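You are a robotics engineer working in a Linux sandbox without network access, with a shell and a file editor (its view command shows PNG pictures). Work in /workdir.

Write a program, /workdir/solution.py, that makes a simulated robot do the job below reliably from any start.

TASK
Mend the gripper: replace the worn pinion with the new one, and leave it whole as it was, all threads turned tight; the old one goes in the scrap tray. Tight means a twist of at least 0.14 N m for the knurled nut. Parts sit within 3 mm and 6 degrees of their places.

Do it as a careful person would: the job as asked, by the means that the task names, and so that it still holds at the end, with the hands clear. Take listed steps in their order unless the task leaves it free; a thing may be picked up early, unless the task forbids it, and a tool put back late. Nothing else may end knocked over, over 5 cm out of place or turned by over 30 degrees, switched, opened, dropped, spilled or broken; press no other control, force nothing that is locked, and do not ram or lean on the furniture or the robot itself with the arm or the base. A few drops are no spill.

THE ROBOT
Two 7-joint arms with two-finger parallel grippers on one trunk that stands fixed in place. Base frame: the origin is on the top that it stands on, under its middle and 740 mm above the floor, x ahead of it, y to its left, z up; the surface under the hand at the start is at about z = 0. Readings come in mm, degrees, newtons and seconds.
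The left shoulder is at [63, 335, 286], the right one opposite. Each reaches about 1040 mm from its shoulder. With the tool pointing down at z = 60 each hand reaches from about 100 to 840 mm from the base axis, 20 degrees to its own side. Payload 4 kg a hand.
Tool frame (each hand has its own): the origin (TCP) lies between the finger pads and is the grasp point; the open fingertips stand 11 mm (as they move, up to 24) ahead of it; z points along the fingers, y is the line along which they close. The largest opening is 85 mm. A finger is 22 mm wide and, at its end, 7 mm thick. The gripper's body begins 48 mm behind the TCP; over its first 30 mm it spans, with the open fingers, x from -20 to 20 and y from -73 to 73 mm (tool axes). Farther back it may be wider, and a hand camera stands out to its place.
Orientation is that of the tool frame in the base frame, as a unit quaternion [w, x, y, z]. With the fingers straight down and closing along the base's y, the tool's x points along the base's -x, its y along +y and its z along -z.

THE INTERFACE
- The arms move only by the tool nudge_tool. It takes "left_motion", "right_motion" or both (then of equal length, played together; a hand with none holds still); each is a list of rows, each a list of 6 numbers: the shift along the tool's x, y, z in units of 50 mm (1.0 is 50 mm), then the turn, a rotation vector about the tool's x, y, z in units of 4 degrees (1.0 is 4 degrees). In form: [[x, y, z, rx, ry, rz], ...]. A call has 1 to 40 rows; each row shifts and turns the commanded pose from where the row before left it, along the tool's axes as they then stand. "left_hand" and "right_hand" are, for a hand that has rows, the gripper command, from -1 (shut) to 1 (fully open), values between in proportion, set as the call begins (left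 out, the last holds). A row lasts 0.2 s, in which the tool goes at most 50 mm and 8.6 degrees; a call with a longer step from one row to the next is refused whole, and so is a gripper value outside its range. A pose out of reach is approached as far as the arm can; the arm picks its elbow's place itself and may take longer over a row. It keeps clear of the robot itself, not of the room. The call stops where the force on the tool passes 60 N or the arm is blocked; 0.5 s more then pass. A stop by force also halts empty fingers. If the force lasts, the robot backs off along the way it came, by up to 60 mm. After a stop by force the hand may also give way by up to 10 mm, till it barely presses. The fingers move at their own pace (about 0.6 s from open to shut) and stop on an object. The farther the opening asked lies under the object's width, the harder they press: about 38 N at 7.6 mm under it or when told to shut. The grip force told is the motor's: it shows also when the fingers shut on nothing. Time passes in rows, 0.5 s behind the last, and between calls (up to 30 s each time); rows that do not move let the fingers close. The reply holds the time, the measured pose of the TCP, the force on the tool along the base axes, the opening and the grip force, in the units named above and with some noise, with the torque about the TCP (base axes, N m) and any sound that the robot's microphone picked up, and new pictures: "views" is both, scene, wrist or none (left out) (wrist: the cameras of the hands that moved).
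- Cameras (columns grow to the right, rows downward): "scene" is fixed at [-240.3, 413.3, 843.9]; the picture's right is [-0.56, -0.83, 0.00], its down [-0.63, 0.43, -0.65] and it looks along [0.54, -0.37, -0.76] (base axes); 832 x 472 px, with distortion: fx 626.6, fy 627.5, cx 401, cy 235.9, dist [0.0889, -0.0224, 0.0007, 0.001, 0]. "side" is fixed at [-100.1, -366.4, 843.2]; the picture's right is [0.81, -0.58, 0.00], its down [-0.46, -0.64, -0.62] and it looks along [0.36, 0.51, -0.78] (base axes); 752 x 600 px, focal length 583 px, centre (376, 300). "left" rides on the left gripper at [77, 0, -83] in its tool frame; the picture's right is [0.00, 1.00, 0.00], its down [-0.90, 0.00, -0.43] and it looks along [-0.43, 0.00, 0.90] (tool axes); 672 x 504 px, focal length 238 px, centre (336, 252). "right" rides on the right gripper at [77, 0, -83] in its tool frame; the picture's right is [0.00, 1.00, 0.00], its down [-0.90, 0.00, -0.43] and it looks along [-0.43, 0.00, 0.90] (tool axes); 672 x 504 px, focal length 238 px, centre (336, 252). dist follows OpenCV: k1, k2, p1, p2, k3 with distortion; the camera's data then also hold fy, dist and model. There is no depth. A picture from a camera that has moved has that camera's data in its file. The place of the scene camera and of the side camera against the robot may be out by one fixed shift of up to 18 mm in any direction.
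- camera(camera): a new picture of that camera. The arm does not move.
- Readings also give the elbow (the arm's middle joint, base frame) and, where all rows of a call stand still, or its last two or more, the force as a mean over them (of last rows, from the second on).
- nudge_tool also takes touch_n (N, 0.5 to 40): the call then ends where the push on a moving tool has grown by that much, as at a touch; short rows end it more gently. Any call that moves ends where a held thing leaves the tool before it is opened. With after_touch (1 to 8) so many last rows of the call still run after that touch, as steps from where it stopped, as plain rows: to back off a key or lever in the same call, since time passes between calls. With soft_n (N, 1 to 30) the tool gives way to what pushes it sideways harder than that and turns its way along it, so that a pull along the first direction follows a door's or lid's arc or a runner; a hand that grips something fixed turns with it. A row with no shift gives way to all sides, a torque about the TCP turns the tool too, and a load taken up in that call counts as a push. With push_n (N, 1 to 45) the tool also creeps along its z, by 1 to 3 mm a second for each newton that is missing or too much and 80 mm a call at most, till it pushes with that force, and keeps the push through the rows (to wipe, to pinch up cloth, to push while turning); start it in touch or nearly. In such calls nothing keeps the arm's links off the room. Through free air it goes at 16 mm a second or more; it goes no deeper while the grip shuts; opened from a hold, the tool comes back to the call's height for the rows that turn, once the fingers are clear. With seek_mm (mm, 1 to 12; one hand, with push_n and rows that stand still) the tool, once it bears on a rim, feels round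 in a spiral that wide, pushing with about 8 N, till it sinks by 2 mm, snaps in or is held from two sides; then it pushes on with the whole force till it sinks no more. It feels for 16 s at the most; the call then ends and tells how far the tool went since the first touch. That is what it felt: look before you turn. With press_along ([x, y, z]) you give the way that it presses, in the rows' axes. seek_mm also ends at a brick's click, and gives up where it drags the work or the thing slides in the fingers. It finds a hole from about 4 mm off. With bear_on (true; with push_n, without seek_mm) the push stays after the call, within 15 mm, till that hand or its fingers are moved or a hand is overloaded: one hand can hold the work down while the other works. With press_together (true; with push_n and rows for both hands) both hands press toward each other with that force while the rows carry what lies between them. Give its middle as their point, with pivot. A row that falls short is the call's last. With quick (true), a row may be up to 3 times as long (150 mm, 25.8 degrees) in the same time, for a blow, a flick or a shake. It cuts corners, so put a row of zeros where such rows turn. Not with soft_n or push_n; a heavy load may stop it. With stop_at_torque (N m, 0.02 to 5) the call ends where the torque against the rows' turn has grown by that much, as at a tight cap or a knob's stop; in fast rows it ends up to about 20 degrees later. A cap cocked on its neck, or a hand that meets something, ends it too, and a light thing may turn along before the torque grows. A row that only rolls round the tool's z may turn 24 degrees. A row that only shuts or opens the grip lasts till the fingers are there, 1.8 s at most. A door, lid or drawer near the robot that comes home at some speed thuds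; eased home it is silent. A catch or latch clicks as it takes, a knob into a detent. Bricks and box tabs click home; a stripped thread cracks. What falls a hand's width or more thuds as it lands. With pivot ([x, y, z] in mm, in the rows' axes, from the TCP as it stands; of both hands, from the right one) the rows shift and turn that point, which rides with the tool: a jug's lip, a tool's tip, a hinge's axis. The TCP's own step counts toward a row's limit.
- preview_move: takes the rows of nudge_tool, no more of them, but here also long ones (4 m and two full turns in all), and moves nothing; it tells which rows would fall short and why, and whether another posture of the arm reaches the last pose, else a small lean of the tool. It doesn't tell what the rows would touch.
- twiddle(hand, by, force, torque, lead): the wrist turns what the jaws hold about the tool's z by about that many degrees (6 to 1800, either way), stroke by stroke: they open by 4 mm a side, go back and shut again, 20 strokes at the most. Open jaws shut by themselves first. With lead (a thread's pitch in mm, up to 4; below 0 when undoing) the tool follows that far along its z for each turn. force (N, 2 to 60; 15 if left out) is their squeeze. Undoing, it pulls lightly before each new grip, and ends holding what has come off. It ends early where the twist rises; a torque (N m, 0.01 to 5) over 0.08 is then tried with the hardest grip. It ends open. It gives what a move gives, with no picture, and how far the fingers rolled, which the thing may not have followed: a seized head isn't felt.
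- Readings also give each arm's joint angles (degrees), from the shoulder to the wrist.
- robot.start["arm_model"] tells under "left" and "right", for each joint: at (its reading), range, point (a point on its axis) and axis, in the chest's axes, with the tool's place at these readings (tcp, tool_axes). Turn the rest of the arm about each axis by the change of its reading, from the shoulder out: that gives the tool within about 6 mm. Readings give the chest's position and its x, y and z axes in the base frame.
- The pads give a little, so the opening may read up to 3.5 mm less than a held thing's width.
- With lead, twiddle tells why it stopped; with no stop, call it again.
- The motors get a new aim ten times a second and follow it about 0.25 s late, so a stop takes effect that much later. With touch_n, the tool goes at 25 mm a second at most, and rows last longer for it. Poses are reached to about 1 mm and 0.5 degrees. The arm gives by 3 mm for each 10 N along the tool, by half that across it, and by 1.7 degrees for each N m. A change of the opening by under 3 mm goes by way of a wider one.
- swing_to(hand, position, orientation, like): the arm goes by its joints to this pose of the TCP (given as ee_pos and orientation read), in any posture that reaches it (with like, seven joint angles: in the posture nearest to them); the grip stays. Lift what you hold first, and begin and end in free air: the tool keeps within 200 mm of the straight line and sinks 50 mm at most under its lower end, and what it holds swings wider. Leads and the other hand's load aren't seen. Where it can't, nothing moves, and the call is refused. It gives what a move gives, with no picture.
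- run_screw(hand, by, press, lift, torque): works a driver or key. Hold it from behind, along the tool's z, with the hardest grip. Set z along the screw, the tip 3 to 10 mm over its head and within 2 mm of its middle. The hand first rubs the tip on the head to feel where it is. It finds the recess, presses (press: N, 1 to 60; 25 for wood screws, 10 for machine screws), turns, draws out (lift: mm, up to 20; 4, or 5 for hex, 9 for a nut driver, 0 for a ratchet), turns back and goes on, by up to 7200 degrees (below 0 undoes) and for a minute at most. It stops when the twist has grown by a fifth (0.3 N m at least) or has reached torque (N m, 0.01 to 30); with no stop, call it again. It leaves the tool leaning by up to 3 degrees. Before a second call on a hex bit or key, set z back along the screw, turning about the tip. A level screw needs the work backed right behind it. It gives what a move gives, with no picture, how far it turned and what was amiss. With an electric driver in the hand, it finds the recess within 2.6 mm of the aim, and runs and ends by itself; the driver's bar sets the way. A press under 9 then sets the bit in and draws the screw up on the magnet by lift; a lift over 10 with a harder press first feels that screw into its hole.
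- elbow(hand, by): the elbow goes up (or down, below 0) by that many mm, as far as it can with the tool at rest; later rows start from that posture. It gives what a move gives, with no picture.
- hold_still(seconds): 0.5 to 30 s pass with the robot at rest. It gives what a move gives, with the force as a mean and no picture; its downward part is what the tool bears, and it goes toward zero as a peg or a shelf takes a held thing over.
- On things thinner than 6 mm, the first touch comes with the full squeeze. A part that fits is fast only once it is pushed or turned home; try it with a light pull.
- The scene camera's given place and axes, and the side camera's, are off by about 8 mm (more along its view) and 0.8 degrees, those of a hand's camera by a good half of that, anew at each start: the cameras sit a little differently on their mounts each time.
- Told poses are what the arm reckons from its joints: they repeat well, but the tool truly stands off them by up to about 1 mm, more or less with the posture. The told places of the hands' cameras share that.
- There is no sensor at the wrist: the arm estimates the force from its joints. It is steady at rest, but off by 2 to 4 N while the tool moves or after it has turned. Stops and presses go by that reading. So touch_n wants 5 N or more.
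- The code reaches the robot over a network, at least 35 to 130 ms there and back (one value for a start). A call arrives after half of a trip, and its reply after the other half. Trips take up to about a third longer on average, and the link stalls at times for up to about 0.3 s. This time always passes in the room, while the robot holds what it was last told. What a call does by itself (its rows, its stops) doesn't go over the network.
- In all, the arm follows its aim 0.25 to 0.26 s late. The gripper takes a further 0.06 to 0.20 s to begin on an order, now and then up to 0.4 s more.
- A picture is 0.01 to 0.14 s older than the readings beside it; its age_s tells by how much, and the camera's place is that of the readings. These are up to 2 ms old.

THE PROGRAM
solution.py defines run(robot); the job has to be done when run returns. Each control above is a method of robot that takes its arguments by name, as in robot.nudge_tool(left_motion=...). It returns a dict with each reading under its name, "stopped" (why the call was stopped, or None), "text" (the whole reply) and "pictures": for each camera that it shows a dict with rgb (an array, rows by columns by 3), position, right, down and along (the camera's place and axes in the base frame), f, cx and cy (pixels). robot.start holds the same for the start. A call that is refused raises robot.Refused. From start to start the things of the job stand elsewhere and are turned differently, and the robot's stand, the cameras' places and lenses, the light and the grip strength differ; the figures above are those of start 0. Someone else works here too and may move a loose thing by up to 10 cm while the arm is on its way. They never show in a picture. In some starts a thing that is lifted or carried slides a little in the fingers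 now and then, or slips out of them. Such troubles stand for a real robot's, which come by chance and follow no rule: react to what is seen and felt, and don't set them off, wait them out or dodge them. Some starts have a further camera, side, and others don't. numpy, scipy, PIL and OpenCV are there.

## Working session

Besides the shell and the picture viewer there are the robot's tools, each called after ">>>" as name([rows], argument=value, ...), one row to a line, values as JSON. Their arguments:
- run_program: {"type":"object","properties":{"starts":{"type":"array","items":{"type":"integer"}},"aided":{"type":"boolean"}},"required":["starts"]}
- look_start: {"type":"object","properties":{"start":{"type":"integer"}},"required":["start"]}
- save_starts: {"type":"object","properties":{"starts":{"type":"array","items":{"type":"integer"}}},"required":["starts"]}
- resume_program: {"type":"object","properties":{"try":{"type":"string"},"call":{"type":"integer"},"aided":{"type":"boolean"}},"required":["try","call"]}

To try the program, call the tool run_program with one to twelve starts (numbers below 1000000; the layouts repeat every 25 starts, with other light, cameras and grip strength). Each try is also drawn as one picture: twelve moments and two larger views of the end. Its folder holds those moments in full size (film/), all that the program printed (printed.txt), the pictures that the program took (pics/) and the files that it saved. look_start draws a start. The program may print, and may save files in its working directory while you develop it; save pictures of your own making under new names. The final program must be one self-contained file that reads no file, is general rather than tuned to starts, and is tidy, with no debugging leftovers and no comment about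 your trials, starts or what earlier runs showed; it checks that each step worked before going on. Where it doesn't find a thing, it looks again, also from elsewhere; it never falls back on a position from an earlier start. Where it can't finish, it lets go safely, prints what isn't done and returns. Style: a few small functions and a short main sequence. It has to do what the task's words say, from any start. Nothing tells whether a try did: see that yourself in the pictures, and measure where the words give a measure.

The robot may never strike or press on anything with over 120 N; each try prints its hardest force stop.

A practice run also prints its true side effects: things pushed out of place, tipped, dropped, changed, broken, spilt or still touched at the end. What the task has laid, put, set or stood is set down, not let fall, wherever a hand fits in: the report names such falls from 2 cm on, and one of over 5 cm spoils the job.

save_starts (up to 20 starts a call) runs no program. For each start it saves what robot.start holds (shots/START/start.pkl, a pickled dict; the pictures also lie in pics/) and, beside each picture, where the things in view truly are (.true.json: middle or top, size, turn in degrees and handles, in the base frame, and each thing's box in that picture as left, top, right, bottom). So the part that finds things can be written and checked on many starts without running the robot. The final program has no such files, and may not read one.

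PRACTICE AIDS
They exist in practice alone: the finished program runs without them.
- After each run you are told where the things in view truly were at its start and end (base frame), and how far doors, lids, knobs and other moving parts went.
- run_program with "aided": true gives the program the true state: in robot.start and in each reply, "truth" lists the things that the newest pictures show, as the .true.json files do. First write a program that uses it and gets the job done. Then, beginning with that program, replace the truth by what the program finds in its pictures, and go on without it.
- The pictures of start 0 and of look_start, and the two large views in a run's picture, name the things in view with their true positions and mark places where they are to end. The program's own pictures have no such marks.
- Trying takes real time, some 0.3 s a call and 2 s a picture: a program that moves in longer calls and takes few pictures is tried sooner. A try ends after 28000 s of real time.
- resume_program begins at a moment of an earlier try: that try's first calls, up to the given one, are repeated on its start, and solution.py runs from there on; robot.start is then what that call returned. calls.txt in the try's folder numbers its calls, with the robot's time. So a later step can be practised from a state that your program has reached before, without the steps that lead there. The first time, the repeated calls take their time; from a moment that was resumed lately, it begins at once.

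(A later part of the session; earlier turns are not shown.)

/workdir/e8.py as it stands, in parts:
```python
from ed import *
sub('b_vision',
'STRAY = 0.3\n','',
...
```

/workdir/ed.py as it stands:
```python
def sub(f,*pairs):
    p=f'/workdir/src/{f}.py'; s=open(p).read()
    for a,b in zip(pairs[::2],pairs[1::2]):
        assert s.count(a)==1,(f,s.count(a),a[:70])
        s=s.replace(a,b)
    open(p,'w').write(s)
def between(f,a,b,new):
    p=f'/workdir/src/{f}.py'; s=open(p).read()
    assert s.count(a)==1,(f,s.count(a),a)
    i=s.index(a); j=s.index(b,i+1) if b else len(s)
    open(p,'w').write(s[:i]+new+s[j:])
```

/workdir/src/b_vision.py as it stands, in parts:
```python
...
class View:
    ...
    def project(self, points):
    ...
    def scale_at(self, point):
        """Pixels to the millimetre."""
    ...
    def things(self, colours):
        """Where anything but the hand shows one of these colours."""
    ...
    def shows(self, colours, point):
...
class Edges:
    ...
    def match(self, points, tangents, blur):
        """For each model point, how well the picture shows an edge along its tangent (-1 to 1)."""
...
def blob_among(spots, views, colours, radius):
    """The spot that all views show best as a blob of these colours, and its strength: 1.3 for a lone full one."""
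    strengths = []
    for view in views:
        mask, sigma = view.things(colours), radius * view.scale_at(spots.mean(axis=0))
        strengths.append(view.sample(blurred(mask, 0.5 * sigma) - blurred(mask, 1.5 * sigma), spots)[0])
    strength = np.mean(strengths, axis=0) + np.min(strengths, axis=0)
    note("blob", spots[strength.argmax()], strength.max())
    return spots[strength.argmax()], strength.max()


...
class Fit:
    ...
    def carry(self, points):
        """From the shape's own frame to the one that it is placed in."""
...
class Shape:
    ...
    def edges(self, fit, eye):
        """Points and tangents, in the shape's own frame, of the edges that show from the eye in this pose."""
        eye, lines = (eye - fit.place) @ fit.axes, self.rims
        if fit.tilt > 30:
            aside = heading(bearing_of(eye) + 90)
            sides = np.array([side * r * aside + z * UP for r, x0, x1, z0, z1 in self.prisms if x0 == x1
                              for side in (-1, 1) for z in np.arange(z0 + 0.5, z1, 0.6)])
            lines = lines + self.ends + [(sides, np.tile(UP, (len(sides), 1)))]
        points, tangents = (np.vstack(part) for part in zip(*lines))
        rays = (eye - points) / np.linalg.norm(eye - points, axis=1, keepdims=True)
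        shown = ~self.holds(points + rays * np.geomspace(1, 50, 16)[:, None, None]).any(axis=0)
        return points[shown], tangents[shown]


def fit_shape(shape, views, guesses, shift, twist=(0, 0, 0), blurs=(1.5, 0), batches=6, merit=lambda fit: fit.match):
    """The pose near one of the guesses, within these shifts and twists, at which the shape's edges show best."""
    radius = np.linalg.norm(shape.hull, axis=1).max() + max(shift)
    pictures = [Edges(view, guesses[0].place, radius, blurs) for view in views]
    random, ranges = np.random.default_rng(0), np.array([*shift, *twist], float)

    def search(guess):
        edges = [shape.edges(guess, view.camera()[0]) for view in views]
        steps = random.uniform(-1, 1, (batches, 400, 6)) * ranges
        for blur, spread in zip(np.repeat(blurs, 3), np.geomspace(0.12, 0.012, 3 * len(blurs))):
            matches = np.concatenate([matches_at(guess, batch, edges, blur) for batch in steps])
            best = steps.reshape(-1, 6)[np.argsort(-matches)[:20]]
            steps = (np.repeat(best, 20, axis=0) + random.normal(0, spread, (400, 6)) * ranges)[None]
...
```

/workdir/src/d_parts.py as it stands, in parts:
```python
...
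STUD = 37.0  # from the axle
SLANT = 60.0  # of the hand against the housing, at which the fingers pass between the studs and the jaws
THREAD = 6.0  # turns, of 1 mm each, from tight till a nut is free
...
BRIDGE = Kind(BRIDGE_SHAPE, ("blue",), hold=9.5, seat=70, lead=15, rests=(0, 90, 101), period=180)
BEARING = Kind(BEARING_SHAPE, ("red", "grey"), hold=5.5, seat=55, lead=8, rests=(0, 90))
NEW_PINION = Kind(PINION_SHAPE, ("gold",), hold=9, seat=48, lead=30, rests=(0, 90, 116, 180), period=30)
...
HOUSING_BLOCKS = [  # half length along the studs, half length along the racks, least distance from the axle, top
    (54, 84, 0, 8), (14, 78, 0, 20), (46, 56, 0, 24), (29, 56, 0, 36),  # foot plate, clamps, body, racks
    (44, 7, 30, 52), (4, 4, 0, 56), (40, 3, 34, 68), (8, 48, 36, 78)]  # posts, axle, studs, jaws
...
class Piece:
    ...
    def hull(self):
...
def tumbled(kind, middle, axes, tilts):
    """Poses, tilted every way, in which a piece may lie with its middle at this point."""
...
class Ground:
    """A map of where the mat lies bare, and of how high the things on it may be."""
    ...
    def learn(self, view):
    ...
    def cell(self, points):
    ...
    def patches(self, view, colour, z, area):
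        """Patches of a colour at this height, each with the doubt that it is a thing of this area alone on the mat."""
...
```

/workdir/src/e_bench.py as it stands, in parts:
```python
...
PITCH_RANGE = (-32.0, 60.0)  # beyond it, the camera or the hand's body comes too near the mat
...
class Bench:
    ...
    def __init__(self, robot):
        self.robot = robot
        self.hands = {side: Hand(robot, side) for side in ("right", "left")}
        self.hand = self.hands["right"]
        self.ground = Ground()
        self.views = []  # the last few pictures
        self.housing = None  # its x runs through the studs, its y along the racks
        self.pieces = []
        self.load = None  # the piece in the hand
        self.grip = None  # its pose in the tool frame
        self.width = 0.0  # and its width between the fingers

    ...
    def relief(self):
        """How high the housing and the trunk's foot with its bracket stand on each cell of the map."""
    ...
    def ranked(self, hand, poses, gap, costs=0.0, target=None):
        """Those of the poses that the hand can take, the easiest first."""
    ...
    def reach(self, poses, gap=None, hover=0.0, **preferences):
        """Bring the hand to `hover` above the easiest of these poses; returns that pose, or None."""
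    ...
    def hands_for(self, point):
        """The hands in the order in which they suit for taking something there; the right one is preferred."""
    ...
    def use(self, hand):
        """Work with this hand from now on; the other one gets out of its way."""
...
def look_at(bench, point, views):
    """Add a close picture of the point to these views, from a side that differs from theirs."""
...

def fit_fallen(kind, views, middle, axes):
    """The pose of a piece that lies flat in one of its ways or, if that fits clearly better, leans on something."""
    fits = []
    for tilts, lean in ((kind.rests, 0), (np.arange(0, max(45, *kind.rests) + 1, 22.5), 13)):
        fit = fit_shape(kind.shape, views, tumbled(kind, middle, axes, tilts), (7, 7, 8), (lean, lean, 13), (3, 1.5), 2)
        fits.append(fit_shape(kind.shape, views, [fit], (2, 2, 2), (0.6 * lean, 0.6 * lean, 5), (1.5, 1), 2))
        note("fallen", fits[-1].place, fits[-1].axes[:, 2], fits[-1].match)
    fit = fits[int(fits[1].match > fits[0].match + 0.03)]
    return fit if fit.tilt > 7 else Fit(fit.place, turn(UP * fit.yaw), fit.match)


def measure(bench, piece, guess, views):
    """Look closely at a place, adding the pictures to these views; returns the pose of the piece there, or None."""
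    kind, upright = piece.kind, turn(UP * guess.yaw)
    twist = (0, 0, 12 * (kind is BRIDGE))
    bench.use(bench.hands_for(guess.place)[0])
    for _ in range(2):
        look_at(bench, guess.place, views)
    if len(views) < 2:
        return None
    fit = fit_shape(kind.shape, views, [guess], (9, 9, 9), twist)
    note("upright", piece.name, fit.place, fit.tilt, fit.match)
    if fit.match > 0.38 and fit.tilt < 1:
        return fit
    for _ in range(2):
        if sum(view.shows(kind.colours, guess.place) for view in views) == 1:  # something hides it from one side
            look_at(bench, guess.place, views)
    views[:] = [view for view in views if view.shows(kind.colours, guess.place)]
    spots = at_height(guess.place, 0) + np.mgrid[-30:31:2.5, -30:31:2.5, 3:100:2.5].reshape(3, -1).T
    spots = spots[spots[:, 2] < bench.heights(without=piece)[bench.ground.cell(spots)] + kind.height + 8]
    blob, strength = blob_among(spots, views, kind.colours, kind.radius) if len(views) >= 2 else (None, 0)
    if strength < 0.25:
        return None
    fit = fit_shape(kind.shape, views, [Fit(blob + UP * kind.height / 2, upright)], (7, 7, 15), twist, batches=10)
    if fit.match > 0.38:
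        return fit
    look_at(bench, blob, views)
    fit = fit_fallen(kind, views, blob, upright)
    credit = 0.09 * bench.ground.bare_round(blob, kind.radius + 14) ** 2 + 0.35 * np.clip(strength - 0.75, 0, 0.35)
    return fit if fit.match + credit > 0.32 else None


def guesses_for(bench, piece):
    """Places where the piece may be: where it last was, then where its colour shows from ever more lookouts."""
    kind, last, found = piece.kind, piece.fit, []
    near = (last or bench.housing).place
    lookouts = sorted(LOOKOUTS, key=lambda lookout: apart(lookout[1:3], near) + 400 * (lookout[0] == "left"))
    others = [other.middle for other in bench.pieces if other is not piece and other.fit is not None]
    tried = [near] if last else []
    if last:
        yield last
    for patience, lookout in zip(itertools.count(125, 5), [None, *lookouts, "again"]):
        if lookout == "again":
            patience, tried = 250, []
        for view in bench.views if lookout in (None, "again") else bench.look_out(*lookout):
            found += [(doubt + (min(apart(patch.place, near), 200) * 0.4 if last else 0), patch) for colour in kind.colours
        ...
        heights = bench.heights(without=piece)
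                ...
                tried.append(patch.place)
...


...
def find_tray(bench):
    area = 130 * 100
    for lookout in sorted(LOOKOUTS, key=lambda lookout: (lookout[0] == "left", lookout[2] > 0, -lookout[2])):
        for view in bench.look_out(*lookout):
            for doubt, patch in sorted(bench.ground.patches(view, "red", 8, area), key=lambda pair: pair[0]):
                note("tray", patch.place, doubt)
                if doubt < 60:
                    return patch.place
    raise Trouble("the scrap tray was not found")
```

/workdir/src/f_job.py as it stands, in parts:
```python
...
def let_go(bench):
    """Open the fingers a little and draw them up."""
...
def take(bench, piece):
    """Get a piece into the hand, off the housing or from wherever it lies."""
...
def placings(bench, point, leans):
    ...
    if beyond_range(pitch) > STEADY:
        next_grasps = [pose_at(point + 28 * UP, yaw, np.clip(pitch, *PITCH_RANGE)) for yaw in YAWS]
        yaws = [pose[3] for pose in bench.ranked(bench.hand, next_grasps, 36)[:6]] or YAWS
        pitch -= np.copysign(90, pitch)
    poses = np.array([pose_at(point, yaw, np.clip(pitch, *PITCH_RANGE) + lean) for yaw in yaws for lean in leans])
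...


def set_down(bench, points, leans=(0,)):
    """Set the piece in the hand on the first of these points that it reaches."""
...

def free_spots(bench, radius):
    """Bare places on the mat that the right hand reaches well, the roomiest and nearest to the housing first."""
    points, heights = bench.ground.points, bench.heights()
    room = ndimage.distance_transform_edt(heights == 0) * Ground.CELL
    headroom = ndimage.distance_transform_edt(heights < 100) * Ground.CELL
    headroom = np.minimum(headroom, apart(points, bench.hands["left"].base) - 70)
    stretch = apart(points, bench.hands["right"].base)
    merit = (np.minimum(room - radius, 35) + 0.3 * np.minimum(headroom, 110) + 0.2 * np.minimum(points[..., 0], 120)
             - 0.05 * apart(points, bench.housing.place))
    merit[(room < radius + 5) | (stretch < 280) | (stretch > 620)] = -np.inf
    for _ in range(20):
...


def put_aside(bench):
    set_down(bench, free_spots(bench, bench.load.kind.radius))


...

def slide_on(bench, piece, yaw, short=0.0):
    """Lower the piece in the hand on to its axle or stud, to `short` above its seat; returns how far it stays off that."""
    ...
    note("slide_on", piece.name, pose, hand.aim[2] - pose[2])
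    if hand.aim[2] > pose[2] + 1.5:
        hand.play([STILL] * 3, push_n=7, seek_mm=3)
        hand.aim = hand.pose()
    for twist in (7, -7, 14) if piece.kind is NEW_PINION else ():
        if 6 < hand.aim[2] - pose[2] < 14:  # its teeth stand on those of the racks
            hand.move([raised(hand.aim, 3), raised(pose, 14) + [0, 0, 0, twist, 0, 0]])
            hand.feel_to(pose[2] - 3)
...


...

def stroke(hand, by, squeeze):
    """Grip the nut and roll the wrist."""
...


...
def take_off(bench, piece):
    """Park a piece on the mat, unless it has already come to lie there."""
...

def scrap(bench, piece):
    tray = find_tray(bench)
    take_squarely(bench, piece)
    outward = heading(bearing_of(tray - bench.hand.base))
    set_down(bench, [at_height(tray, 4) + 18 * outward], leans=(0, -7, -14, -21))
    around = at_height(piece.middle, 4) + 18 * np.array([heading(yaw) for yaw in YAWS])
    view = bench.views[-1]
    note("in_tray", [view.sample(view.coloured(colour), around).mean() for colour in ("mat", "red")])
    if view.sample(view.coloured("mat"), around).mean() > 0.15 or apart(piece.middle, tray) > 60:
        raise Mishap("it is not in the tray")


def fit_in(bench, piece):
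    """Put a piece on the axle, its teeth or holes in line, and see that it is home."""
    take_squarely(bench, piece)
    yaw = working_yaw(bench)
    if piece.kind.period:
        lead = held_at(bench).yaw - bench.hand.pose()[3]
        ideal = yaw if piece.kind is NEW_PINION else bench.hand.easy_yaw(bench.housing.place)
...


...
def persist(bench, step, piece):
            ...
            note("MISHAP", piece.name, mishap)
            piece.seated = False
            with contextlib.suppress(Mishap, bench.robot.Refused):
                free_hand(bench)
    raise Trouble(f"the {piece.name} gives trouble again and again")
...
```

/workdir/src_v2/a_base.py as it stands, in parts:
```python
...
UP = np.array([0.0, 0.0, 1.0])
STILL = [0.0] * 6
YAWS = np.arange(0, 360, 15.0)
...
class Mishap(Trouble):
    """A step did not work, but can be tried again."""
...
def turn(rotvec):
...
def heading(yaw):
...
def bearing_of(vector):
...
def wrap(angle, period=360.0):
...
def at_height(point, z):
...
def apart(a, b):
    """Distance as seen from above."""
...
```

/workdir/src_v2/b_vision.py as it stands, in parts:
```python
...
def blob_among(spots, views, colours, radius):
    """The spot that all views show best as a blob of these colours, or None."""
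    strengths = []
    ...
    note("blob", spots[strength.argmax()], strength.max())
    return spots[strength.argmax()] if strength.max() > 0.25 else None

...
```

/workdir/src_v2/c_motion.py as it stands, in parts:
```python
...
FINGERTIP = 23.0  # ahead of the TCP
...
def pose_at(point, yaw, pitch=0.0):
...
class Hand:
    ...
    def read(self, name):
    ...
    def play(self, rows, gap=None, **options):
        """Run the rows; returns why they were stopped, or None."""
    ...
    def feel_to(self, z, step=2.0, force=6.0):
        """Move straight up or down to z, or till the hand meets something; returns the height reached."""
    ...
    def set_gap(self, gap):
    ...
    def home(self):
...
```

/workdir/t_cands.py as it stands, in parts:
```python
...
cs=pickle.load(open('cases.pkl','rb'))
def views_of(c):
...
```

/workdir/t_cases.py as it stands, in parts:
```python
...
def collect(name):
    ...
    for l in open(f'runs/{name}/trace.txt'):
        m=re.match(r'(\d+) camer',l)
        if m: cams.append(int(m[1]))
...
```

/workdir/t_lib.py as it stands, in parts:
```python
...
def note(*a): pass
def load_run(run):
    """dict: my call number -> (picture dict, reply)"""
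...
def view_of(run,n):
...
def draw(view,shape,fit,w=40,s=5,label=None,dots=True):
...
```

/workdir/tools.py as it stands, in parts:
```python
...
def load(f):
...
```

```bash
cd /workdir; grep -h "# tray" runs/019*/trace.txt | head -12; cat runs/019_start6/printed.txt | tail -30 | cut -c1-220; ls runs/019_start6; cat t_ortho.py
```

```text
   # tray [201.87, -171.28, 8.0] 0.0
   # tray [200.55, -272.61, 8.0] 20.83
   # tray [200.67, -171.31, 8.0] 0.0
   # tray [201.66, -171.35, 8.0] 0.0
   # tray [200.79, -171.1, 8.0] 8.33
   # tray [201.01, -171.05, 8.0] 8.33
   # tray [201.68, -170.75, 8.0] 0.0
   # tray [201.7, -171.13, 8.0] 0.0
   # tray [199.85, -171.37, 8.0] 0.0
   # tray [200.97, -271.55, 8.0] 0.0
real 1466 sim 809.2 calls 399 MB 207
calls.txt
film
film.png
log.pkl
pics
printed.txt
solution.py
trace.txt
from t_lib import *
run=load_run('019_start18'); c=run[1]['right']
H=Fit(at_height(c[6:8],0),turn(UP*c[8]))
ns=[n for n in run[0] if n>255 and run[0][n][0]['side']=='right']
views=[view_of(run,n) for n in ns]
views=[v for v in views if np.linalg.norm(v.camera()[0]-H.place-[0,0,40])<220]
print(len(views))
s=4
X,Y=np.meshgrid(np.arange(-58,58,1/s),np.arange(85,20,-1/s))
ims=[]
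for z in map(float,sys.argv[1:]):
    P=H.carry(np.dstack([X,Y,X*0+z])); acc=[]
    for v in views:
        px=v.project(P); im=sample(v.rgb,px); ok=(sample(v.own,px)<0.5)&(px.real>0)&(px.real<671)&(px.imag>0)&(px.imag<503)
        acc.append(np.where(ok[...,None],im,np.nan))
    im=np.nan_to_num(np.nanmean(np.sqrt(np.array(acc).clip(0)/255),axis=0))
    im=np.clip(im*330-30,0,255).astype(np.uint8)[:,:,::-1].copy()
    for x in range(-50,51,10): cv2.line(im,((x+58)*s,0),((x+58)*s,10),(0,255,255),1); cv2.putText(im,str(x),((x+58)*s-10,22),0,0.35,(0,255,255),1)
    for y in range(-80,81,10): cv2.line(im,(0,(85-y)*s),(10,(85-y)*s),(0,255,255),1); cv2.putText(im,str(y),(12,(85-y)*s+4),0,0.35,(0,255,255),1)
    cv2.putText(im,f'z{z}',(200,50),0,0.7,(255,0,255),2); ims.append(im)
cv2.imwrite('v/m.png',np.vstack([np.hstack(ims[i:i+3]) for i in range(0,len(ims),3)]))
```

```bash
cd /workdir; python - <<'E'
import json,glob
for s in (0,6,1,11):
    for f in sorted(glob.glob(f'shots/{s}/pics/*scene*.true.json'))[:1]:
        d=json.load(open(f))
        ts=d if isinstance(d,list) else d.get('things',d)
        for t in ts:
            if s==0 or 'tray' in t['name']: print(s,{k:v for k,v in t.items() if k!='box'})
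E
python t_ortho.py 78 73 68 36 24 8
```

```text
0 {'name': 'gripper housing', 'centre': [216.0, 82.0, 34.0], 'size': [170.0, 110.0, 67.0], 'yaw': -49.0, 'tilt': 0, 'foot_top_z': [0.0, 67.0]}
0 {'name': 'finger rack', 'centre': [217.0, 71.0, 52.0], 'size': [72.0, 29.0, 52.0], 'yaw': -49.0, 'tilt': 0, 'foot_top_z': [26.0, 78.0]}
0 {'name': 'finger rack', 'centre': [214.0, 94.0, 52.0], 'size': [72.0, 29.0, 52.0], 'yaw': 131.0, 'tilt': 0, 'foot_top_z': [26.0, 78.0]}
0 {'name': 'pinion', 'centre': [31.0, 81.0, 11.0], 'size': [28.0, 28.0, 22.0], 'yaw': 100.0, 'tilt': 0, 'foot_top_z': [0.0, 22.0]}
0 {'name': 'bearing bridge', 'centre': [216.0, 82.0, 61.0], 'size': [34.0, 94.0, 18.0], 'yaw': -49.0, 'tilt': 0, 'foot_top_z': [52.0, 70.0]}
0 {'name': 'knurled nut', 'centre': [188.0, 58.0, 73.0], 'size': [22.0, 22.0, 30.0], 'yaw': -49.0, 'tilt': 0, 'foot_top_z': [58.0, 88.0]}
0 {'name': 'knurled nut', 'centre': [244.0, 107.0, 73.0], 'size': [22.0, 22.0, 30.0], 'yaw': -49.0, 'tilt': 0, 'foot_top_z': [58.0, 88.0]}
0 {'name': 'worn pinion', 'centre': [216.0, 82.0, 37.0], 'size': [28.0, 28.0, 22.0], 'yaw': -49.0, 'tilt': 0, 'foot_top_z': [26.0, 48.0]}
0 {'name': 'scrap tray', 'top': [200.0, -170.0, 4.0], 'size': [120.0, 90.0], 'yaw': 90.0}
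0 {'name': 'leaflet', 'centre': [466.0, 99.0, 133.0], 'size': [420.0, 193.0, 265.0], 'yaw': -80.0, 'tilt': 0, 'foot_top_z': [0.0, 265.0]}
0 {'name': 'scrap tray', 'centre': [200.0, -170.0, 8.0], 'size': [130.0, 100.0, 16.0], 'yaw': -90.0, 'tilt': 0, 'foot_top_z': [0.0, 16.0]}
0 {'name': 'spares dish', 'centre': [200.0, 320.0, 8.0], 'size': [130.0, 100.0, 16.0], 'yaw': -90.0, 'tilt': 0, 'foot_top_z': [0.0, 16.0]}
6 {'name': 'scrap tray', 'top': [200.0, -170.0, 4.0], 'size': [120.0, 90.0], 'yaw': 90.0}
6 {'name': 'scrap tray', 'centre': [200.0, -170.0, 8.0], 'size': [130.0, 100.0, 16.0], 'yaw': -90.0, 'tilt': 0, 'foot_top_z': [0.0, 16.0]}
1 {'name': 'scrap tray', 'top': [200.0, -170.0, 4.0], 'size': [120.0, 90.0], 'yaw': 90.0}
1 {'name': 'scrap tray', 'centre': [200.0, -170.0, 8.0], 'size': [130.0, 100.0, 16.0], 'yaw': -90.0, 'tilt': 0, 'foot_top_z': [0.0, 16.0]}
11 {'name': 'scrap tray', 'top': [200.0, -270.0, 4.0], 'size': [120.0, 90.0], 'yaw': 90.0}
11 {'name': 'scrap tray', 'centre': [200.0, -270.0, 8.0], 'size': [130.0, 100.0, 16.0], 'yaw': -90.0, 'tilt': 0, 'foot_top_z': [0.0, 16.0]}
17
```

View /workdir/v/m.png

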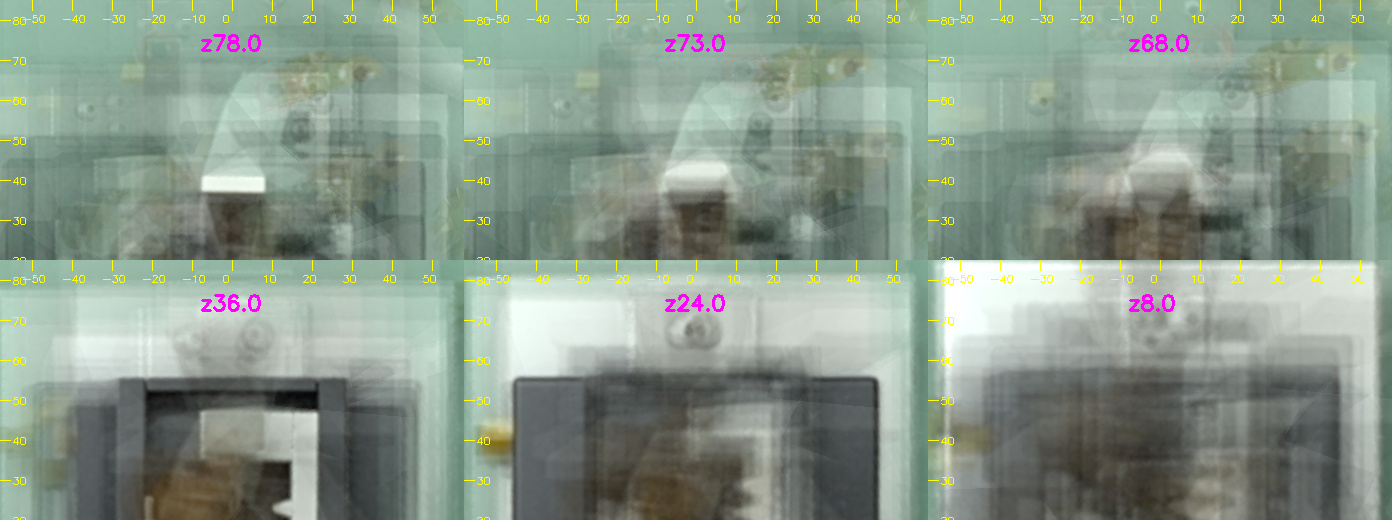

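```bash
cd /workdir; cat > e9.py <<'E'
from ed import *
sub('f_job',
'''        next_grasps = [pose_at(point + 28 * UP, yaw, np.clip(pitch, *PITCH_RANGE)) for yaw in YAWS]
        yaws = [pose[3] for pose in bench.ranked(bench.hand, next_grasps, 36)[:6]] or YAWS
''','''        next_grasps = [pose_at(point + 28 * UP, yaw, PITCH_RANGE[0]) for yaw in YAWS]
        yaws = [pose[3] + 180 * (pitch < 0) for pose in bench.ranked(bench.hand, next_grasps, 36)[:12]] or YAWS
''',
'''def free_spots(bench, radius):
    """Bare places on the mat that the right hand reaches well, the roomiest and nearest to the housing first."""
    points, heights = bench.ground.points, bench.heights()
    room = ndimage.distance_transform_edt(heights == 0) * Ground.CELL
''','''def free_spots(bench, piece):
    """Other bare places on the mat that the right hand reaches well, the roomiest and nearest to the housing first."""
    points, heights = bench.ground.points, bench.heights()
    room = ndimage.distance_transform_edt(heights == 0) * Ground.CELL - piece.kind.radius
''',
'np.minimum(room - radius, 35)','np.minimum(room, 35)',
'merit[(room < radius + 5) | (stretch < 280) | (stretch > 620)] = -np.inf','merit[(room < 5) | (stretch < 280) | (stretch > 620) | (apart(points, piece.middle) < 50)] = -np.inf',
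'free_spots(bench, bench.load.kind.radius)','free_spots(bench, bench.load)',
'''    if hand.aim[2] > pose[2] + 1.5:
        hand.play([STILL] * 3, push_n=7, seek_mm=3)
        hand.aim = hand.pose()
    for twist in (7, -7, 14) if piece.kind is NEW_PINION else ():
        if 6 < hand.aim[2] - pose[2] < 14:  # its teeth stand on those of the racks
''','''    if hand.aim[2] > pose[2] + 1.5 and not stands_on_teeth(piece, hand.aim[2] - pose[2]):
        hand.play([STILL] * 3, push_n=7, seek_mm=3)
        hand.aim = hand.pose()
    for twist in (7, -7, 14):
        if stands_on_teeth(piece, hand.aim[2] - pose[2]):
''',
'def slide_on(bench, piece, yaw, short=0.0):','''def stands_on_teeth(piece, above_seat):
    return piece.kind is NEW_PINION and 6 < above_seat < 14


def slide_on(bench, piece, yaw, short=0.0):''',
'''def stroke(hand, by, squeeze):''','''def centre_racks(bench):
    """Bring the racks back to their places by closing the fingers on each jaw."""
    bench.use(bench.hands["right"])
    for side in (-1, 1):
        top = bench.housing.carry(np.array([0, side * JAW, 73 + FINGERTIP]))
        pose = bench.reach([pose_at(top, bench.housing.yaw + half_turn) for half_turn in (0, 180)], gap=30, hover=14)
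        if pose is not None and bench.hand.feel_to(pose[2], force=8) < pose[2] + 2:
            note("jaw", bench.hand.set_gap(0), bench.hand.read("force"))
        let_go(bench)
    bench.upset = False


def stroke(hand, by, squeeze):''',
'''    """Put a piece on the axle, its teeth or holes in line, and see that it is home."""
''','''    """Put a piece on the axle, its teeth or holes in line, and see that it is home."""
    if bench.upset:
        take_off(bench, piece)
        centre_racks(bench)
''',
'''            piece.seated = False
            with''','''            piece.seated = False
            bench.upset |= apart(bench.hand.aim, bench.housing.place) < 110
            with''')
between('f_job','def scrap(bench, piece):','def fit_in','''def scrap(bench, piece):
    tray = find_tray(bench)
    take(bench, piece)
    outward = heading(bearing_of(tray.place - bench.hand.base))
    set_down(bench, [at_height(tray.place, 4) + 18 * outward], leans=(0, -7, -14, -21))
    tray = find_tray(bench)
    note("in_tray", (piece.middle - tray.place) @ tray.axes)
    if np.any(np.abs((piece.middle - tray.place) @ tray.axes) > np.array(TRAY) / 2 + [-2, -2, 4]):
        raise Mishap("it is not in the tray")


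''')
sub('e_bench','''    area = 130 * 100
''','','patches(view, "red", 8, area)','patches(view, "red", TRAY[2] / 2, TRAY[0] * TRAY[1])','note("tray", patch.place, doubt)','note("tray", patch.place, patch.yaw, doubt)','return patch.place','return patch',
'''        self.pieces = []
''','''        self.upset = False  # whether a mishap may have shifted the racks
        self.pieces = []
''')
sub('d_parts','SLANT = 60.0','JAW = 38.3  # from the axle to the middle of a jaw\'s tip\nTRAY = (130, 100, 16)\nSLANT = 60.0')
E
python e9.py; cat > t_tray.py <<'E'
from t_lib import *
for r in sorted(os.listdir('runs')):
    if r[:3] not in ('019','020'): continue
    run=load_run(r); cams=[]; g=Ground(); out=[]
    for l in open(f'runs/{r}/trace.txt'):
        m=re.match(r'(\d+) camer',l)
        if m: cams.append(int(m[1]))
        if '# tray' in l and len(out)<2:
            for n in cams[:3]+cams[-1:]: v=view_of(run,n); g.learn(v)
            out+=[(round(d),p.place[:2].round().tolist(),round(wrap(p.yaw-90,180))) for d,p in g.patches(v,'red',8,13000) if d<60]
    print(r,out)
E
python t_tray.py
```

```text
019_start1 [(0, [202.0, -171.0], -1)]
019_start11 [(21, [201.0, -273.0], -2)]
019_start13 [(0, [201.0, -171.0], 0)]
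019_start17 [(0, [202.0, -171.0], 0)]
019_start18 [(8, [201.0, -171.0], -1), (8, [201.0, -171.0], -1)]
019_start19 [(0, [202.0, -171.0], 0)]
019_start20 [(0, [202.0, -171.0], 0)]
019_start6 [(0, [200.0, -171.0], 0)]
019_start9 [(0, [201.0, -272.0], -2)]
020_start10 []
020_start12 [(0, [201.0, -273.0], -1)]
020_start21 [(0, [202.0, -171.0], -1)]
020_start22 [(0, [203.0, -173.0], 0), (0, [204.0, -172.0], 0)]
020_start23 [(0, [202.0, -171.0], 0)]
020_start24 [(0, [202.0, -171.0], 0), (0, [202.0, -170.0], 0)]
020_start4 [(0, [202.0, -173.0], 0), (0, [202.0, -173.0], 0)]
020_start7 []
020_start8 [(0, [202.0, -171.0], -1), (0, [202.0, -171.0], -1)]
```

```bash
cd /workdir; cat > t_iou.py <<'E'
from t_cands import *
cands=pickle.load(open('cands.pkl','rb'))
def parts(shape,fit,views,masks):
    out=np.zeros(3)
    for view,mask in zip(views,masks):
        drawn=np.zeros(mask.shape,np.uint8)
        for (a,_),(b,_) in itertools.batched(shape.ends,2):
            px=view.project(fit.carry(np.vstack([a,b])))
            cv2.fillConvexPoly(drawn,cv2.convexHull(np.c_[px.real,px.imag].round().astype(np.int32)),1)
        k=2*int(6*view.scale_at(fit.place))+1
        near=cv2.dilate(drawn,np.ones((k,k)))>0
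        drawn=(drawn>0)&~view.own
        out+=[(drawn&mask).sum(),drawn.sum(),(mask&near&~drawn).sum()]
    return out
def one(i):
    cv2.setNumThreads(1)
    c=cs[i]; kind,views,H=views_of(c); masks=[v.things(kind.colours) for v in views]; rows=[]
    for lean,got in enumerate(cands[i]):
        for place,axes,match in got:
            f=Fit(place,axes,match); hull=f.carry(kind.shape.hull); x,y,_=np.abs((hull-H.place)@H.axes).T; rel=np.zeros(len(hull))
            for hx,hy,inner,top in HOUSING_BLOCKS[:3]: rel[(x<hx)&(y<hy)]=top
            t=c['true']; mid=f.carry(-UP*kind.height/2)
            rows.append([lean,match,*parts(kind.shape,f,views,masks),f.tilt,(hull[:,2]-rel).min(),np.linalg.norm(mid-t['centre']) if t else -1,bearing_of(axes[:,2])])
    return np.array(rows)
if __name__=='__main__':
    with Pool(2) as p: pickle.dump(p.map(one,range(len(cs)),1),open('iou.pkl','wb'))
E
while pgrep -f t_cands.py >/dev/null; do sleep 10; done; cat t_cands.log; ls -la cands.pkl
```

```text
Still running in the background as job /tmp/bash_jobs.1000/96823b6cf059 (pid 2574).
```

```bash
cd /workdir; kill -- -$(cat /tmp/bash_jobs.1000/96823b6cf059/pid); ps aux | grep "python t_c" | grep -v grep | cut -c1-150; ls -la cands.pkl
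```

```text
ls: cannot access 'cands.pkl': No such file or directory
```

```bash
cd /workdir; cat t_cands.log; ps aux | grep python | cut -c1-170; free -m
```

```text
agent     2841  0.0  0.0   4320  2692 ?        S    15:14   0:00 grep python
               total        used        free      shared  buff/cache   available
Mem:            3984         546        3211          13         453        3438
Swap:              0           0           0
```

```bash
cd /workdir; for i in $(seq 55); do [ -f cands.pkl ] && [ -s cands.pkl ] && break; sleep 10; done; ls -la cands.pkl
```

```text
-rw-r--r-- 1 agent agent 1232647 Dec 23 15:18 cands.pkl
```

```bash
cd /workdir; time python t_iou.py; cat > t_rule.py <<'E'
from t_cases import *
cs=pickle.load(open('cases.pkl','rb')); R=pickle.load(open('iou.pkl','rb'))
W=float(sys.argv[1])
for i,(c,r) in enumerate(zip(cs,R)):
    iou=r[:,2]/(r[:,3]+r[:,4]+1); s=''
    for w in (0,W):
        ok=r[:,6]>-4 if w else r[:,6]>-99
        m=r[:,1]+w*iou-0.03*r[:,0]-~ok; k=m.argmax()
        s+=f" | m{r[k,1]:.2f} i{iou[k]:.2f} o{r[k,4]/r[k,3]:.2f} t{r[k,5]:3.0f} w{r[k,8]:4.0f} g{r[k,6]:3.0f}"+(f" e{r[k,7]:.0f}" if c['true'] else '')
    t=c['true']
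    print(i,c['piece'].split()[-1][:4],f"s{c['strength']:.2f}",f"T{t['tilt']} z{t['centre'][2]:.0f}" if t else 'FALSE',s)
E
python t_rule.py 0.4
```

```text
0 nut s1.09 FALSE  | m0.30 i0.50 o0.59 t 37 w  85 g -6 | m0.11 i0.57 o0.56 t 78 w -32 g -3
1 pini s1.20 T89 z44  | m0.21 i0.75 o0.00 t 90 w-161 g  6 e1 | m0.21 i0.75 o0.00 t 90 w-161 g  6 e1
2 pini s0.77 FALSE  | m0.28 i0.54 o0.80 t128 w-165 g-11 | m0.28 i0.51 o0.82 t119 w  -1 g  4
3 pini s1.07 T89 z44  | m0.21 i0.66 o0.01 t 90 w-163 g  6 e0 | m0.21 i0.66 o0.01 t 90 w-163 g  6 e0
4 pini s0.67 FALSE  | m0.25 i0.51 o0.93 t 40 w-105 g  9 | m0.25 i0.51 o0.93 t 40 w-105 g  9
5 pini s0.77 FALSE  | m0.22 i0.65 o0.51 t180 w-101 g -6 | m0.23 i0.63 o0.54 t148 w  11 g -4
6 nut s0.77 FALSE  | m0.33 i0.26 o0.18 t 44 w -19 g 12 | m0.33 i0.26 o0.18 t 44 w -19 g 12
7 nut s0.93 T90 z11  | m0.36 i0.60 o0.00 t 90 w  25 g -2 e2 | m0.36 i0.60 o0.00 t 90 w  25 g -2 e2
8 bear s1.08 FALSE  | m0.34 i0.22 o0.94 t 90 w  -9 g-15 | m0.28 i0.46 o1.05 t 57 w-113 g  1
9 brid s0.41 T91 z53  | m0.52 i0.70 o0.02 t 90 w -61 g 12 e0 | m0.52 i0.70 o0.02 t 90 w -61 g 12 e0
10 brid s0.48 T91 z53  | m0.48 i0.74 o0.02 t 90 w -61 g 12 e0 | m0.48 i0.74 o0.02 t 90 w -61 g 12 e0
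11 brid s0.75 T19 z18  | m0.45 i0.80 o0.08 t  0 w   0 g -5 e6 | m0.46 i0.86 o0.05 t 15 w -52 g -1 e6
12 pini s0.86 T116 z12  | m0.29 i0.59 o0.00 t116 w-166 g -0 e1 | m0.29 i0.59 o0.00 t116 w-166 g -0 e1
13 pini s0.98 T90 z14  | m0.29 i0.68 o0.00 t 90 w-120 g -1 e1 | m0.29 i0.68 o0.00 t 90 w-120 g -1 e1
14 pini s0.94 T90 z14  | m0.31 i0.66 o0.00 t 90 w-120 g -1 e1 | m0.31 i0.66 o0.00 t 90 w-120 g -1 e1
15 pini s0.98 T90 z14  | m0.30 i0.68 o0.00 t 90 w-120 g -0 e1 | m0.30 i0.68 o0.00 t 90 w-120 g -0 e1
16 pini s0.93 T90 z14  | m0.29 i0.66 o0.00 t 90 w-120 g -1 e1 | m0.29 i0.66 o0.00 t 90 w-120 g -1 e1
17 nut s0.52 FALSE  | m0.23 i0.16 o0.37 t137 w -60 g-24 | m0.13 i0.31 o0.23 t 68 w  25 g 11
18 nut s0.74 FALSE  | m0.11 i0.35 o0.79 t 78 w  86 g 17 | m0.13 i0.42 o0.73 t 52 w  78 g  6
19 nut s0.92 FALSE  | m0.21 i0.51 o0.65 t148 w -24 g 10 | m0.20 i0.56 o0.64 t156 w-109 g 10
20 nut s0.48 FALSE  | m0.22 i0.24 o0.34 t 56 w  98 g 24 | m0.20 i0.36 o0.32 t166 w-161 g 26
21 nut s0.82 FALSE  | m0.38 i0.45 o0.23 t106 w -89 g -3 | m0.38 i0.45 o0.23 t106 w -89 g -3
22 nut s0.71 FALSE  | m0.20 i0.20 o0.37 t 30 w-116 g 53 | m0.15 i0.33 o0.14 t111 w-175 g 67
23 nut s0.95 T90 z11  | m0.39 i0.66 o0.01 t 90 w -88 g -2 e2 | m0.39 i0.66 o0.01 t 90 w -88 g -2 e2
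24 pini s1.15 T121 z41  | m0.18 i0.41 o0.23 t116 w  20 g 10 e7 | m0.13 i0.65 o0.05 t116 w -86 g  3 e4
25 pini s0.81 FALSE  | m0.27 i0.54 o0.86 t180 w  -7 g-11 | m0.25 i0.53 o0.90 t116 w -83 g -1
26 pini s0.65 FALSE  | m0.29 i0.46 o1.03 t 41 w  96 g 15 | m0.29 i0.46 o1.03 t 41 w  96 g 15
27 pini s1.14 T121 z41  | m0.21 i0.71 o0.01 t116 w 156 g  6 e2 | m0.21 i0.71 o0.01 t116 w 156 g  6 e2
28 pini s0.97 T90 z14  | m0.32 i0.62 o0.00 t 90 w 150 g -0 e2 | m0.32 i0.62 o0.00 t 90 w 150 g -0 e2
29 pini s0.94 T90 z14  | m0.33 i0.62 o0.00 t 90 w 149 g -1 e3 | m0.33 i0.62 o0.00 t 90 w 149 g -1 e3
30 pini s1.02 T116 z12  | m0.35 i0.63 o0.00 t116 w 105 g -1 e2 | m0.35 i0.63 o0.00 t116 w 105 g -1 e2
31 nut s0.86 FALSE  | m0.44 i0.33 o0.19 t 40 w-174 g -6 | m0.33 i0.38 o0.16 t124 w -97 g -2
32 nut s0.77 T79 z10  | m0.35 i0.49 o0.10 t 78 w-156 g  1 e4 | m0.35 i0.49 o0.10 t 78 w-156 g  1 e4
33 nut s0.67 T78 z10  | m0.34 i0.65 o0.00 t 78 w -86 g -1 e1 | m0.34 i0.65 o0.00 t 78 w -86 g -1 e1
34 nut s0.79 T78 z10  | m0.33 i0.66 o0.00 t 78 w-169 g -0 e2 | m0.33 i0.66 o0.00 t 78 w-169 g -0 e2
35 nut s0.93 T78 z10  | m0.41 i0.59 o0.03 t 78 w -85 g -3 e3 | m0.41 i0.59 o0.03 t 78 w -85 g -3 e3
36 nut s0.79 T79 z10  | m0.35 i0.58 o0.03 t 78 w  28 g -1 e2 | m0.35 i0.58 o0.03 t 78 w  28 g -1 e2
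37 brid s0.52 T92 z53  | m0.42 i0.72 o0.02 t 90 w 121 g 12 e1 | m0.42 i0.72 o0.02 t 90 w 121 g 12 e1
38 brid s0.64 T92 z53  | m0.41 i0.83 o0.02 t 90 w 121 g 12 e1 | m0.41 i0.83 o0.02 t 90 w 121 g 12 e1
39 brid s0.45 FALSE  | m0.28 i0.35 o0.12 t 69 w 120 g-50 | m0.28 i0.35 o0.12 t 69 w 120 g-50
40 brid s0.50 T47 z55  | m0.15 i0.58 o0.17 t101 w -44 g 10 e21 | m0.15 i0.58 o0.17 t101 w -44 g 10 e21
41 brid s0.68 T47 z55  | m0.53 i0.88 o0.01 t 49 w 129 g 12 e0 | m0.53 i0.88 o0.01 t 49 w 129 g 12 e0
42 pini s0.89 T124 z41  | m0.21 i0.43 o0.12 t 40 w 118 g -5 e7 | m0.17 i0.51 o0.10 t 90 w 100 g -1 e6
43 pini s0.93 T124 z41  | m0.18 i0.25 o0.20 t 90 w 118 g 12 e14 | m0.17 i0.43 o0.11 t  0 w   0 g  9 e7
44 brid s0.70 T0 z9  | m0.45 i0.81 o0.11 t  7 w-175 g -4 e5 | m0.42 i0.81 o0.11 t  0 w   0 g -1 e6
45 pini s0.64 FALSE  | m0.39 i0.64 o0.49 t180 w -18 g -6 | m0.35 i0.49 o1.01 t107 w  -0 g -0
46 pini s0.86 FALSE  | m0.37 i0.56 o0.71 t 31 w  61 g -6 | m0.33 i0.49 o1.02 t 41 w   2 g -2
47 nut s1.04 FALSE  | m0.25 i0.54 o0.73 t102 w  15 g-10 | m0.17 i0.60 o0.58 t131 w 171 g -4
48 pini s0.94 T116 z12  | m0.32 i0.59 o0.00 t116 w  30 g -0 e1 | m0.32 i0.59 o0.00 t116 w  30 g -0 e1
49 pini s1.04 T90 z14  | m0.34 i0.62 o0.00 t 90 w  72 g  1 e1 | m0.34 i0.62 o0.00 t 90 w  72 g  1 e1
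50 pini s1.00 T90 z14  | m0.40 i0.64 o0.00 t 90 w  71 g  0 e1 | m0.40 i0.64 o0.00 t 90 w  71 g  0 e1
51 nut s0.55 FALSE  | m0.25 i0.53 o0.19 t 78 w-171 g  8 | m0.25 i0.53 o0.19 t 78 w-171 g  8
52 nut s0.73 FALSE  | m0.15 i0.13 o0.44 t  0 w   0 g 23 | m0.11 i0.37 o0.38 t 78 w -66 g 11
53 nut s0.95 T90 z11  | m0.33 i0.61 o0.00 t 90 w -39 g -2 e2 | m0.33 i0.61 o0.00 t 90 w -39 g -2 e2
54 brid s0.77 T57 z55  | m0.31 i0.79 o0.08 t 58 w 107 g  4 e6 | m0.31 i0.79 o0.08 t 58 w 107 g  4 e6
55 brid s0.77 T57 z55  | m0.33 i0.80 o0.04 t 53 w 120 g  0 e8 | m0.33 i0.80 o0.04 t 53 w 120 g  0 e8
56 brid s0.82 T24 z51  | m0.42 i0.77 o0.13 t 37 w 130 g -2 e9 | m0.41 i0.82 o0.10 t 32 w 116 g  3 e7
57 brid s0.82 T24 z51  | m0.44 i0.78 o0.08 t 20 w 134 g  4 e6 | m0.44 i0.79 o0.07 t 18 w 109 g  8 e5
58 bear s0.48 T154 z38  | m0.45 i0.12 o1.17 t 85 w-156 g  8 e30 | m0.45 i0.12 o1.17 t 85 w-156 g  8 e30
59 bear s0.57 FALSE  | m0.39 i0.26 o0.99 t104 w  22 g 20 | m0.39 i0.26 o0.99 t104 w  22 g 20
60 bear s0.85 FALSE  | m0.45 i0.42 o0.56 t103 w  20 g -5 | m0.42 i0.55 o0.33 t 69 w  20 g -1
61 bear s1.03 FALSE  | m0.36 i0.43 o1.15 t 73 w -65 g  1 | m0.36 i0.50 o0.90 t 58 w 112 g  4
62 bear s1.01 FALSE  | m0.48 i0.45 o1.17 t 78 w -65 g -5 | m0.36 i0.44 o1.24 t 62 w  94 g -1
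63 bear s0.97 FALSE  | m0.44 i0.42 o0.94 t 72 w -66 g -1 | m0.44 i0.42 o0.94 t 72 w -66 g -1
64 bear s1.03 FALSE  | m0.40 i0.42 o1.17 t 52 w 101 g  6 | m0.40 i0.42 o1.17 t 52 w 101 g  6
real	0m31.048s
user	0m57.760s
sys	0m2.927s
```

```bash
cd /workdir; cat > e10.py <<'E'
from ed import *
sub('b_vision',
'''    """The spot that all views show best as a blob of these colours, and its strength: 1.3 for a lone full one."""''','''    """The spot that all views show best as a blob of these colours, or None."""''',
'''    return spots[strength.argmax()], strength.max()''','''    return spots[strength.argmax()] if strength.max() > 0.25 else None''',
'''        return points[shown], tangents[shown]
''','''        return points[shown], tangents[shown]

    def likeness(self, fit, views, masks):
        """The share of its silhouette that the views' masks fill, less twice what they show just outside it."""
        filled = area = 0.0
        for view, mask in zip(views, masks):
            inside = np.zeros(mask.shape, np.float32)
            for (bottom, _), (top, _) in zip(self.ends[::2], self.ends[1::2]):
                pixels = np.round(view.project(fit.carry(np.vstack([bottom, top]))))
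                cv2.fillConvexPoly(inside, cv2.convexHull(np.int32(np.c_[pixels.real, pixels.imag])), 1)
            outside = cv2.dilate(inside, np.ones((2 * int(6 * view.scale_at(fit.place)) + 1,) * 2)) - inside
            filled += inside[mask].sum() - 2 * outside[mask].sum()
            area += inside[~view.own].sum()
        return filled / max(area, 1)
''')
between('e_bench','def fit_fallen(','def measure','''def fit_fallen(kind, colours, views, middle, axes):
    """The pose of a piece that lies flat in one of its ways or, if that fits clearly better, leans on something; or None."""
    fits, masks = [], [view.things(colours) for view in views]

    def merit(fit):
        return fit.match + 0.5 * kind.shape.likeness(fit, views, masks)

    for tilts, lean in ((kind.rests, 0), (np.arange(0, max(45, *kind.rests) + 1, 22.5), 13)):
        fit = fit_shape(kind.shape, views, tumbled(kind, middle, axes, tilts), (7, 7, 8), (lean, lean, 13), (3, 1.5), 2, merit)
        for size in (6, 2):
            refined = fit_shape(kind.shape, views, [fit] * 3, (size,) * 3, np.array([lean, lean, 13]) * size / 6, (1.5, 1), 3, merit)
            fit = max(fit, refined, key=merit)
        fits.append(fit)
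        note("fallen", fit.place, fit.axes[:, 2], fit.match, merit(fit))
    fit = fits[int(merit(fits[1]) > merit(fits[0]) + 0.03)]
    if merit(fit) > 0.45:
        return fit if fit.tilt > 7 else Fit(fit.place, turn(UP * fit.yaw), fit.match)
    return None


''')
between('e_bench','def measure(','def guesses_for','''def measure(bench, piece, guess, views):
    """Look closely at a place, adding the pictures to these views; returns the pose of the piece there, or None."""
    kind, upright = piece.kind, turn(UP * guess.yaw)
    colours = kind.colours[:1] if bench.relief()[bench.ground.cell(guess.place)] else kind.colours  # the housing is grey too
    twist = (0, 0, 12 * (kind is BRIDGE))
    bench.use(bench.hands_for(guess.place)[0])
    for _ in range(2):
        look_at(bench, guess.place, views)
    if len(views) < 2:
        return None
    fit = fit_shape(kind.shape, views, [guess], (9, 9, 9), twist)
    note("upright", piece.name, fit.place, fit.tilt, fit.match)
    if fit.match > 0.38 and fit.tilt < 1:
        return fit
    for _ in range(2):
        if sum(view.shows(colours, guess.place) for view in views) == 1:  # something hides it from one side
            look_at(bench, guess.place, views)
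    views[:] = [view for view in views if view.shows(colours, guess.place)]
    spots = at_height(guess.place, 0) + np.mgrid[-30:31:2.5, -30:31:2.5, 3:100:2.5].reshape(3, -1).T
    spots = spots[spots[:, 2] < bench.heights(without=piece)[bench.ground.cell(spots)] + kind.height + 8]
    blob = blob_among(spots, views, colours, kind.radius) if len(views) >= 2 else None
    if blob is None:
        return None
    fit = fit_shape(kind.shape, views, [Fit(blob + UP * kind.height / 2, upright)], (7, 7, 15), twist, batches=10)
    if fit.match > 0.38:
        return fit
    look_at(bench, blob, views)
    return fit_fallen(kind, colours, views, blob, upright)


''')
E
python e10.py; cat > t_fallen.py <<'E'
from t_cands import *
def one(i):
    cv2.setNumThreads(1); c=cs[i]
    kind,views,H=views_of(c); got=[]
    import t_lib; t_lib.note=lambda *a: got.append(a)
    yaw=c['yaw'] if kind is not BRIDGE or not c['true'] else c['true']['yaw']+96
    x,y,_=abs((np.array(c['guess'])-H.place)@H.axes); colours=kind.colours[:1] if x<54 and y<84 else kind.colours
    blob=np.array(c['blob'])
    if kind is BEARING:
        spots=at_height(c['guess'],0)+np.mgrid[-30:31:2.5,-30:31:2.5,3:70:2.5].reshape(3,-1).T
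        blob=blob_among(spots,views,colours,kind.radius)
        if blob is None: return f"{i} bear noblob {got[-1][-1]:.2f} {bool(c['true'])}"
    t0=time.time(); f=fit_fallen(kind,colours,views,blob,turn(UP*yaw)); t=c['true']
    s=f"{i} {c['piece'].split()[-1][:4]} {time.time()-t0:.0f}s "+' '.join(f"m{g[3]:.2f}/{g[4]:.2f}" for g in got[-2:])+(f" T{t['tilt']} z{t['centre'][2]:.0f}" if t else ' FALSE')
    if f: s+=f" -> t{f.tilt:.0f} w{bearing_of(f.axes[:,2]):.0f}"+(f" e{np.linalg.norm(f.carry(-UP*kind.height/2)-t['centre']):.1f}" if t else ' ACCEPTED')
    return s
if __name__=='__main__':
    sel=[i for i,c in enumerate(cs) if eval(sys.argv[1])]
    with Pool(2) as p:
        for s in p.imap(one,sel): print(s,flush=True)
E
timeout 570 python t_fallen.py "i in (1,3,6,11,21,24,27,31,32,39,40,42,43,44,51,54,55,56,57,58,59,60,62,7,12,35)"
```

```text
1 pini 37s m0.22/0.59 m0.22/0.60 T89 z44 -> t90 w-161 e0.9
3 pini 33s m0.22/0.54 m0.22/0.55 T89 z44 -> t90 w-162 e0.5
6 nut 30s m0.17/0.25 m0.33/0.31 FALSE
7 nut 31s m0.36/0.66 m0.33/0.64 T90 z11 -> t90 w25 e2.5
11 brid 66s m0.45/0.80 m0.60/1.07 T19 z18 -> t20 w-72 e1.0
12 pini 35s m0.30/0.59 m0.30/0.59 T116 z12 -> t116 w-166 e0.7
21 nut 60s m0.22/0.40 m0.31/0.47 FALSE -> t62 w88 ACCEPTED
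24 pini 42s m0.13/0.41 m0.15/0.50 T121 z41 -> t117 w156 e1.4
27 pini 30s m0.20/0.56 m0.21/0.56 T121 z41 -> t116 w157 e1.7
31 nut 30s m0.25/0.43 m0.34/0.50 FALSE -> t127 w119 ACCEPTED
32 nut 31s m0.33/0.64 m0.34/0.66 T79 z10 -> t78 w-158 e1.4
35 nut 33s m0.41/0.68 m0.42/0.70 T78 z10 -> t78 w-85 e2.6
39 brid 86s m0.17/0.28 m0.28/0.35 FALSE
40 brid 86s m0.12/0.34 m0.17/0.43 T47 z55
42 pini 39s m0.14/0.35 m0.19/0.35 T124 z41
43 pini 37s m0.12/0.35 m0.13/0.36 T124 z41
44 brid 66s m0.83/1.31 m0.83/1.31 T0 z9 -> t0 w0 e1.2
51 nut 36s m0.25/0.37 m0.25/0.39 FALSE
54 brid 80s m0.17/0.36 m0.47/0.91 T57 z55 -> t58 w111 e1.0
55 brid 78s m0.22/0.38 m0.50/0.92 T57 z55 -> t57 w111 e1.0
56 brid 70s m0.40/0.82 m0.63/1.07 T24 z51 -> t25 w110 e0.8
57 brid 64s m0.36/0.75 m0.61/1.03 T24 z51 -> t25 w111 e0.9
58 bear noblob 0.23 True
59 bear noblob 0.21 False
```

```bash
cd /workdir; cat > t_dbg.py <<'E'
from t_cands import *
rows=[]
for i in (42,43,58):
    c=cs[i]; t=c['true']; kind,views,H=views_of(c); colours=kind.colours[:1]; masks=[v.things(colours) for v in views]
    merit=lambda f: f.match+0.5*kind.shape.likeness(f,views,masks)
    f=fit_shape(kind.shape,views,tumbled(kind,np.array(t['centre']),np.eye(3),[t['tilt']]),(3,3,3),(5,5,13),(3,1.5),1,merit)
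    print(i,f.match,merit(f),f.tilt,bearing_of(f.axes[:,2]),np.array(c['blob'])-t['centre'],len(views))
    ims=[]
    for v in views[-3:]:
        ims.append(draw(v,kind.shape,f,w=35,s=3,label=f'{f.match:.2f}'))
        v.rgb=np.dstack([v.things(colours)*180.]*3).astype(np.float32); ims.append(draw(v,kind.shape,f,w=35,s=3))
    rows.append(np.hstack(ims+[ims[0]*0]*(6-len(ims))))
cv2.imwrite('v/m.png',np.vstack(rows))
E
python t_dbg.py
```

```text
42 0.1255648147775285 0.3562997442199342 129.67105955202913 169.21170776799474 [ 0.53 -1.69 -0.5 ] 3
43 0.11652477584274513 0.39664386711509925 128.00886168699603 -177.94523866198097 [ 6.84 -2.62  7.  ] 3
58 0.6878097213013634 0.7867747924430832 154.33150005889343 -1.603458278224892 [ 22.55 -18.94  12.5 ] 3
```

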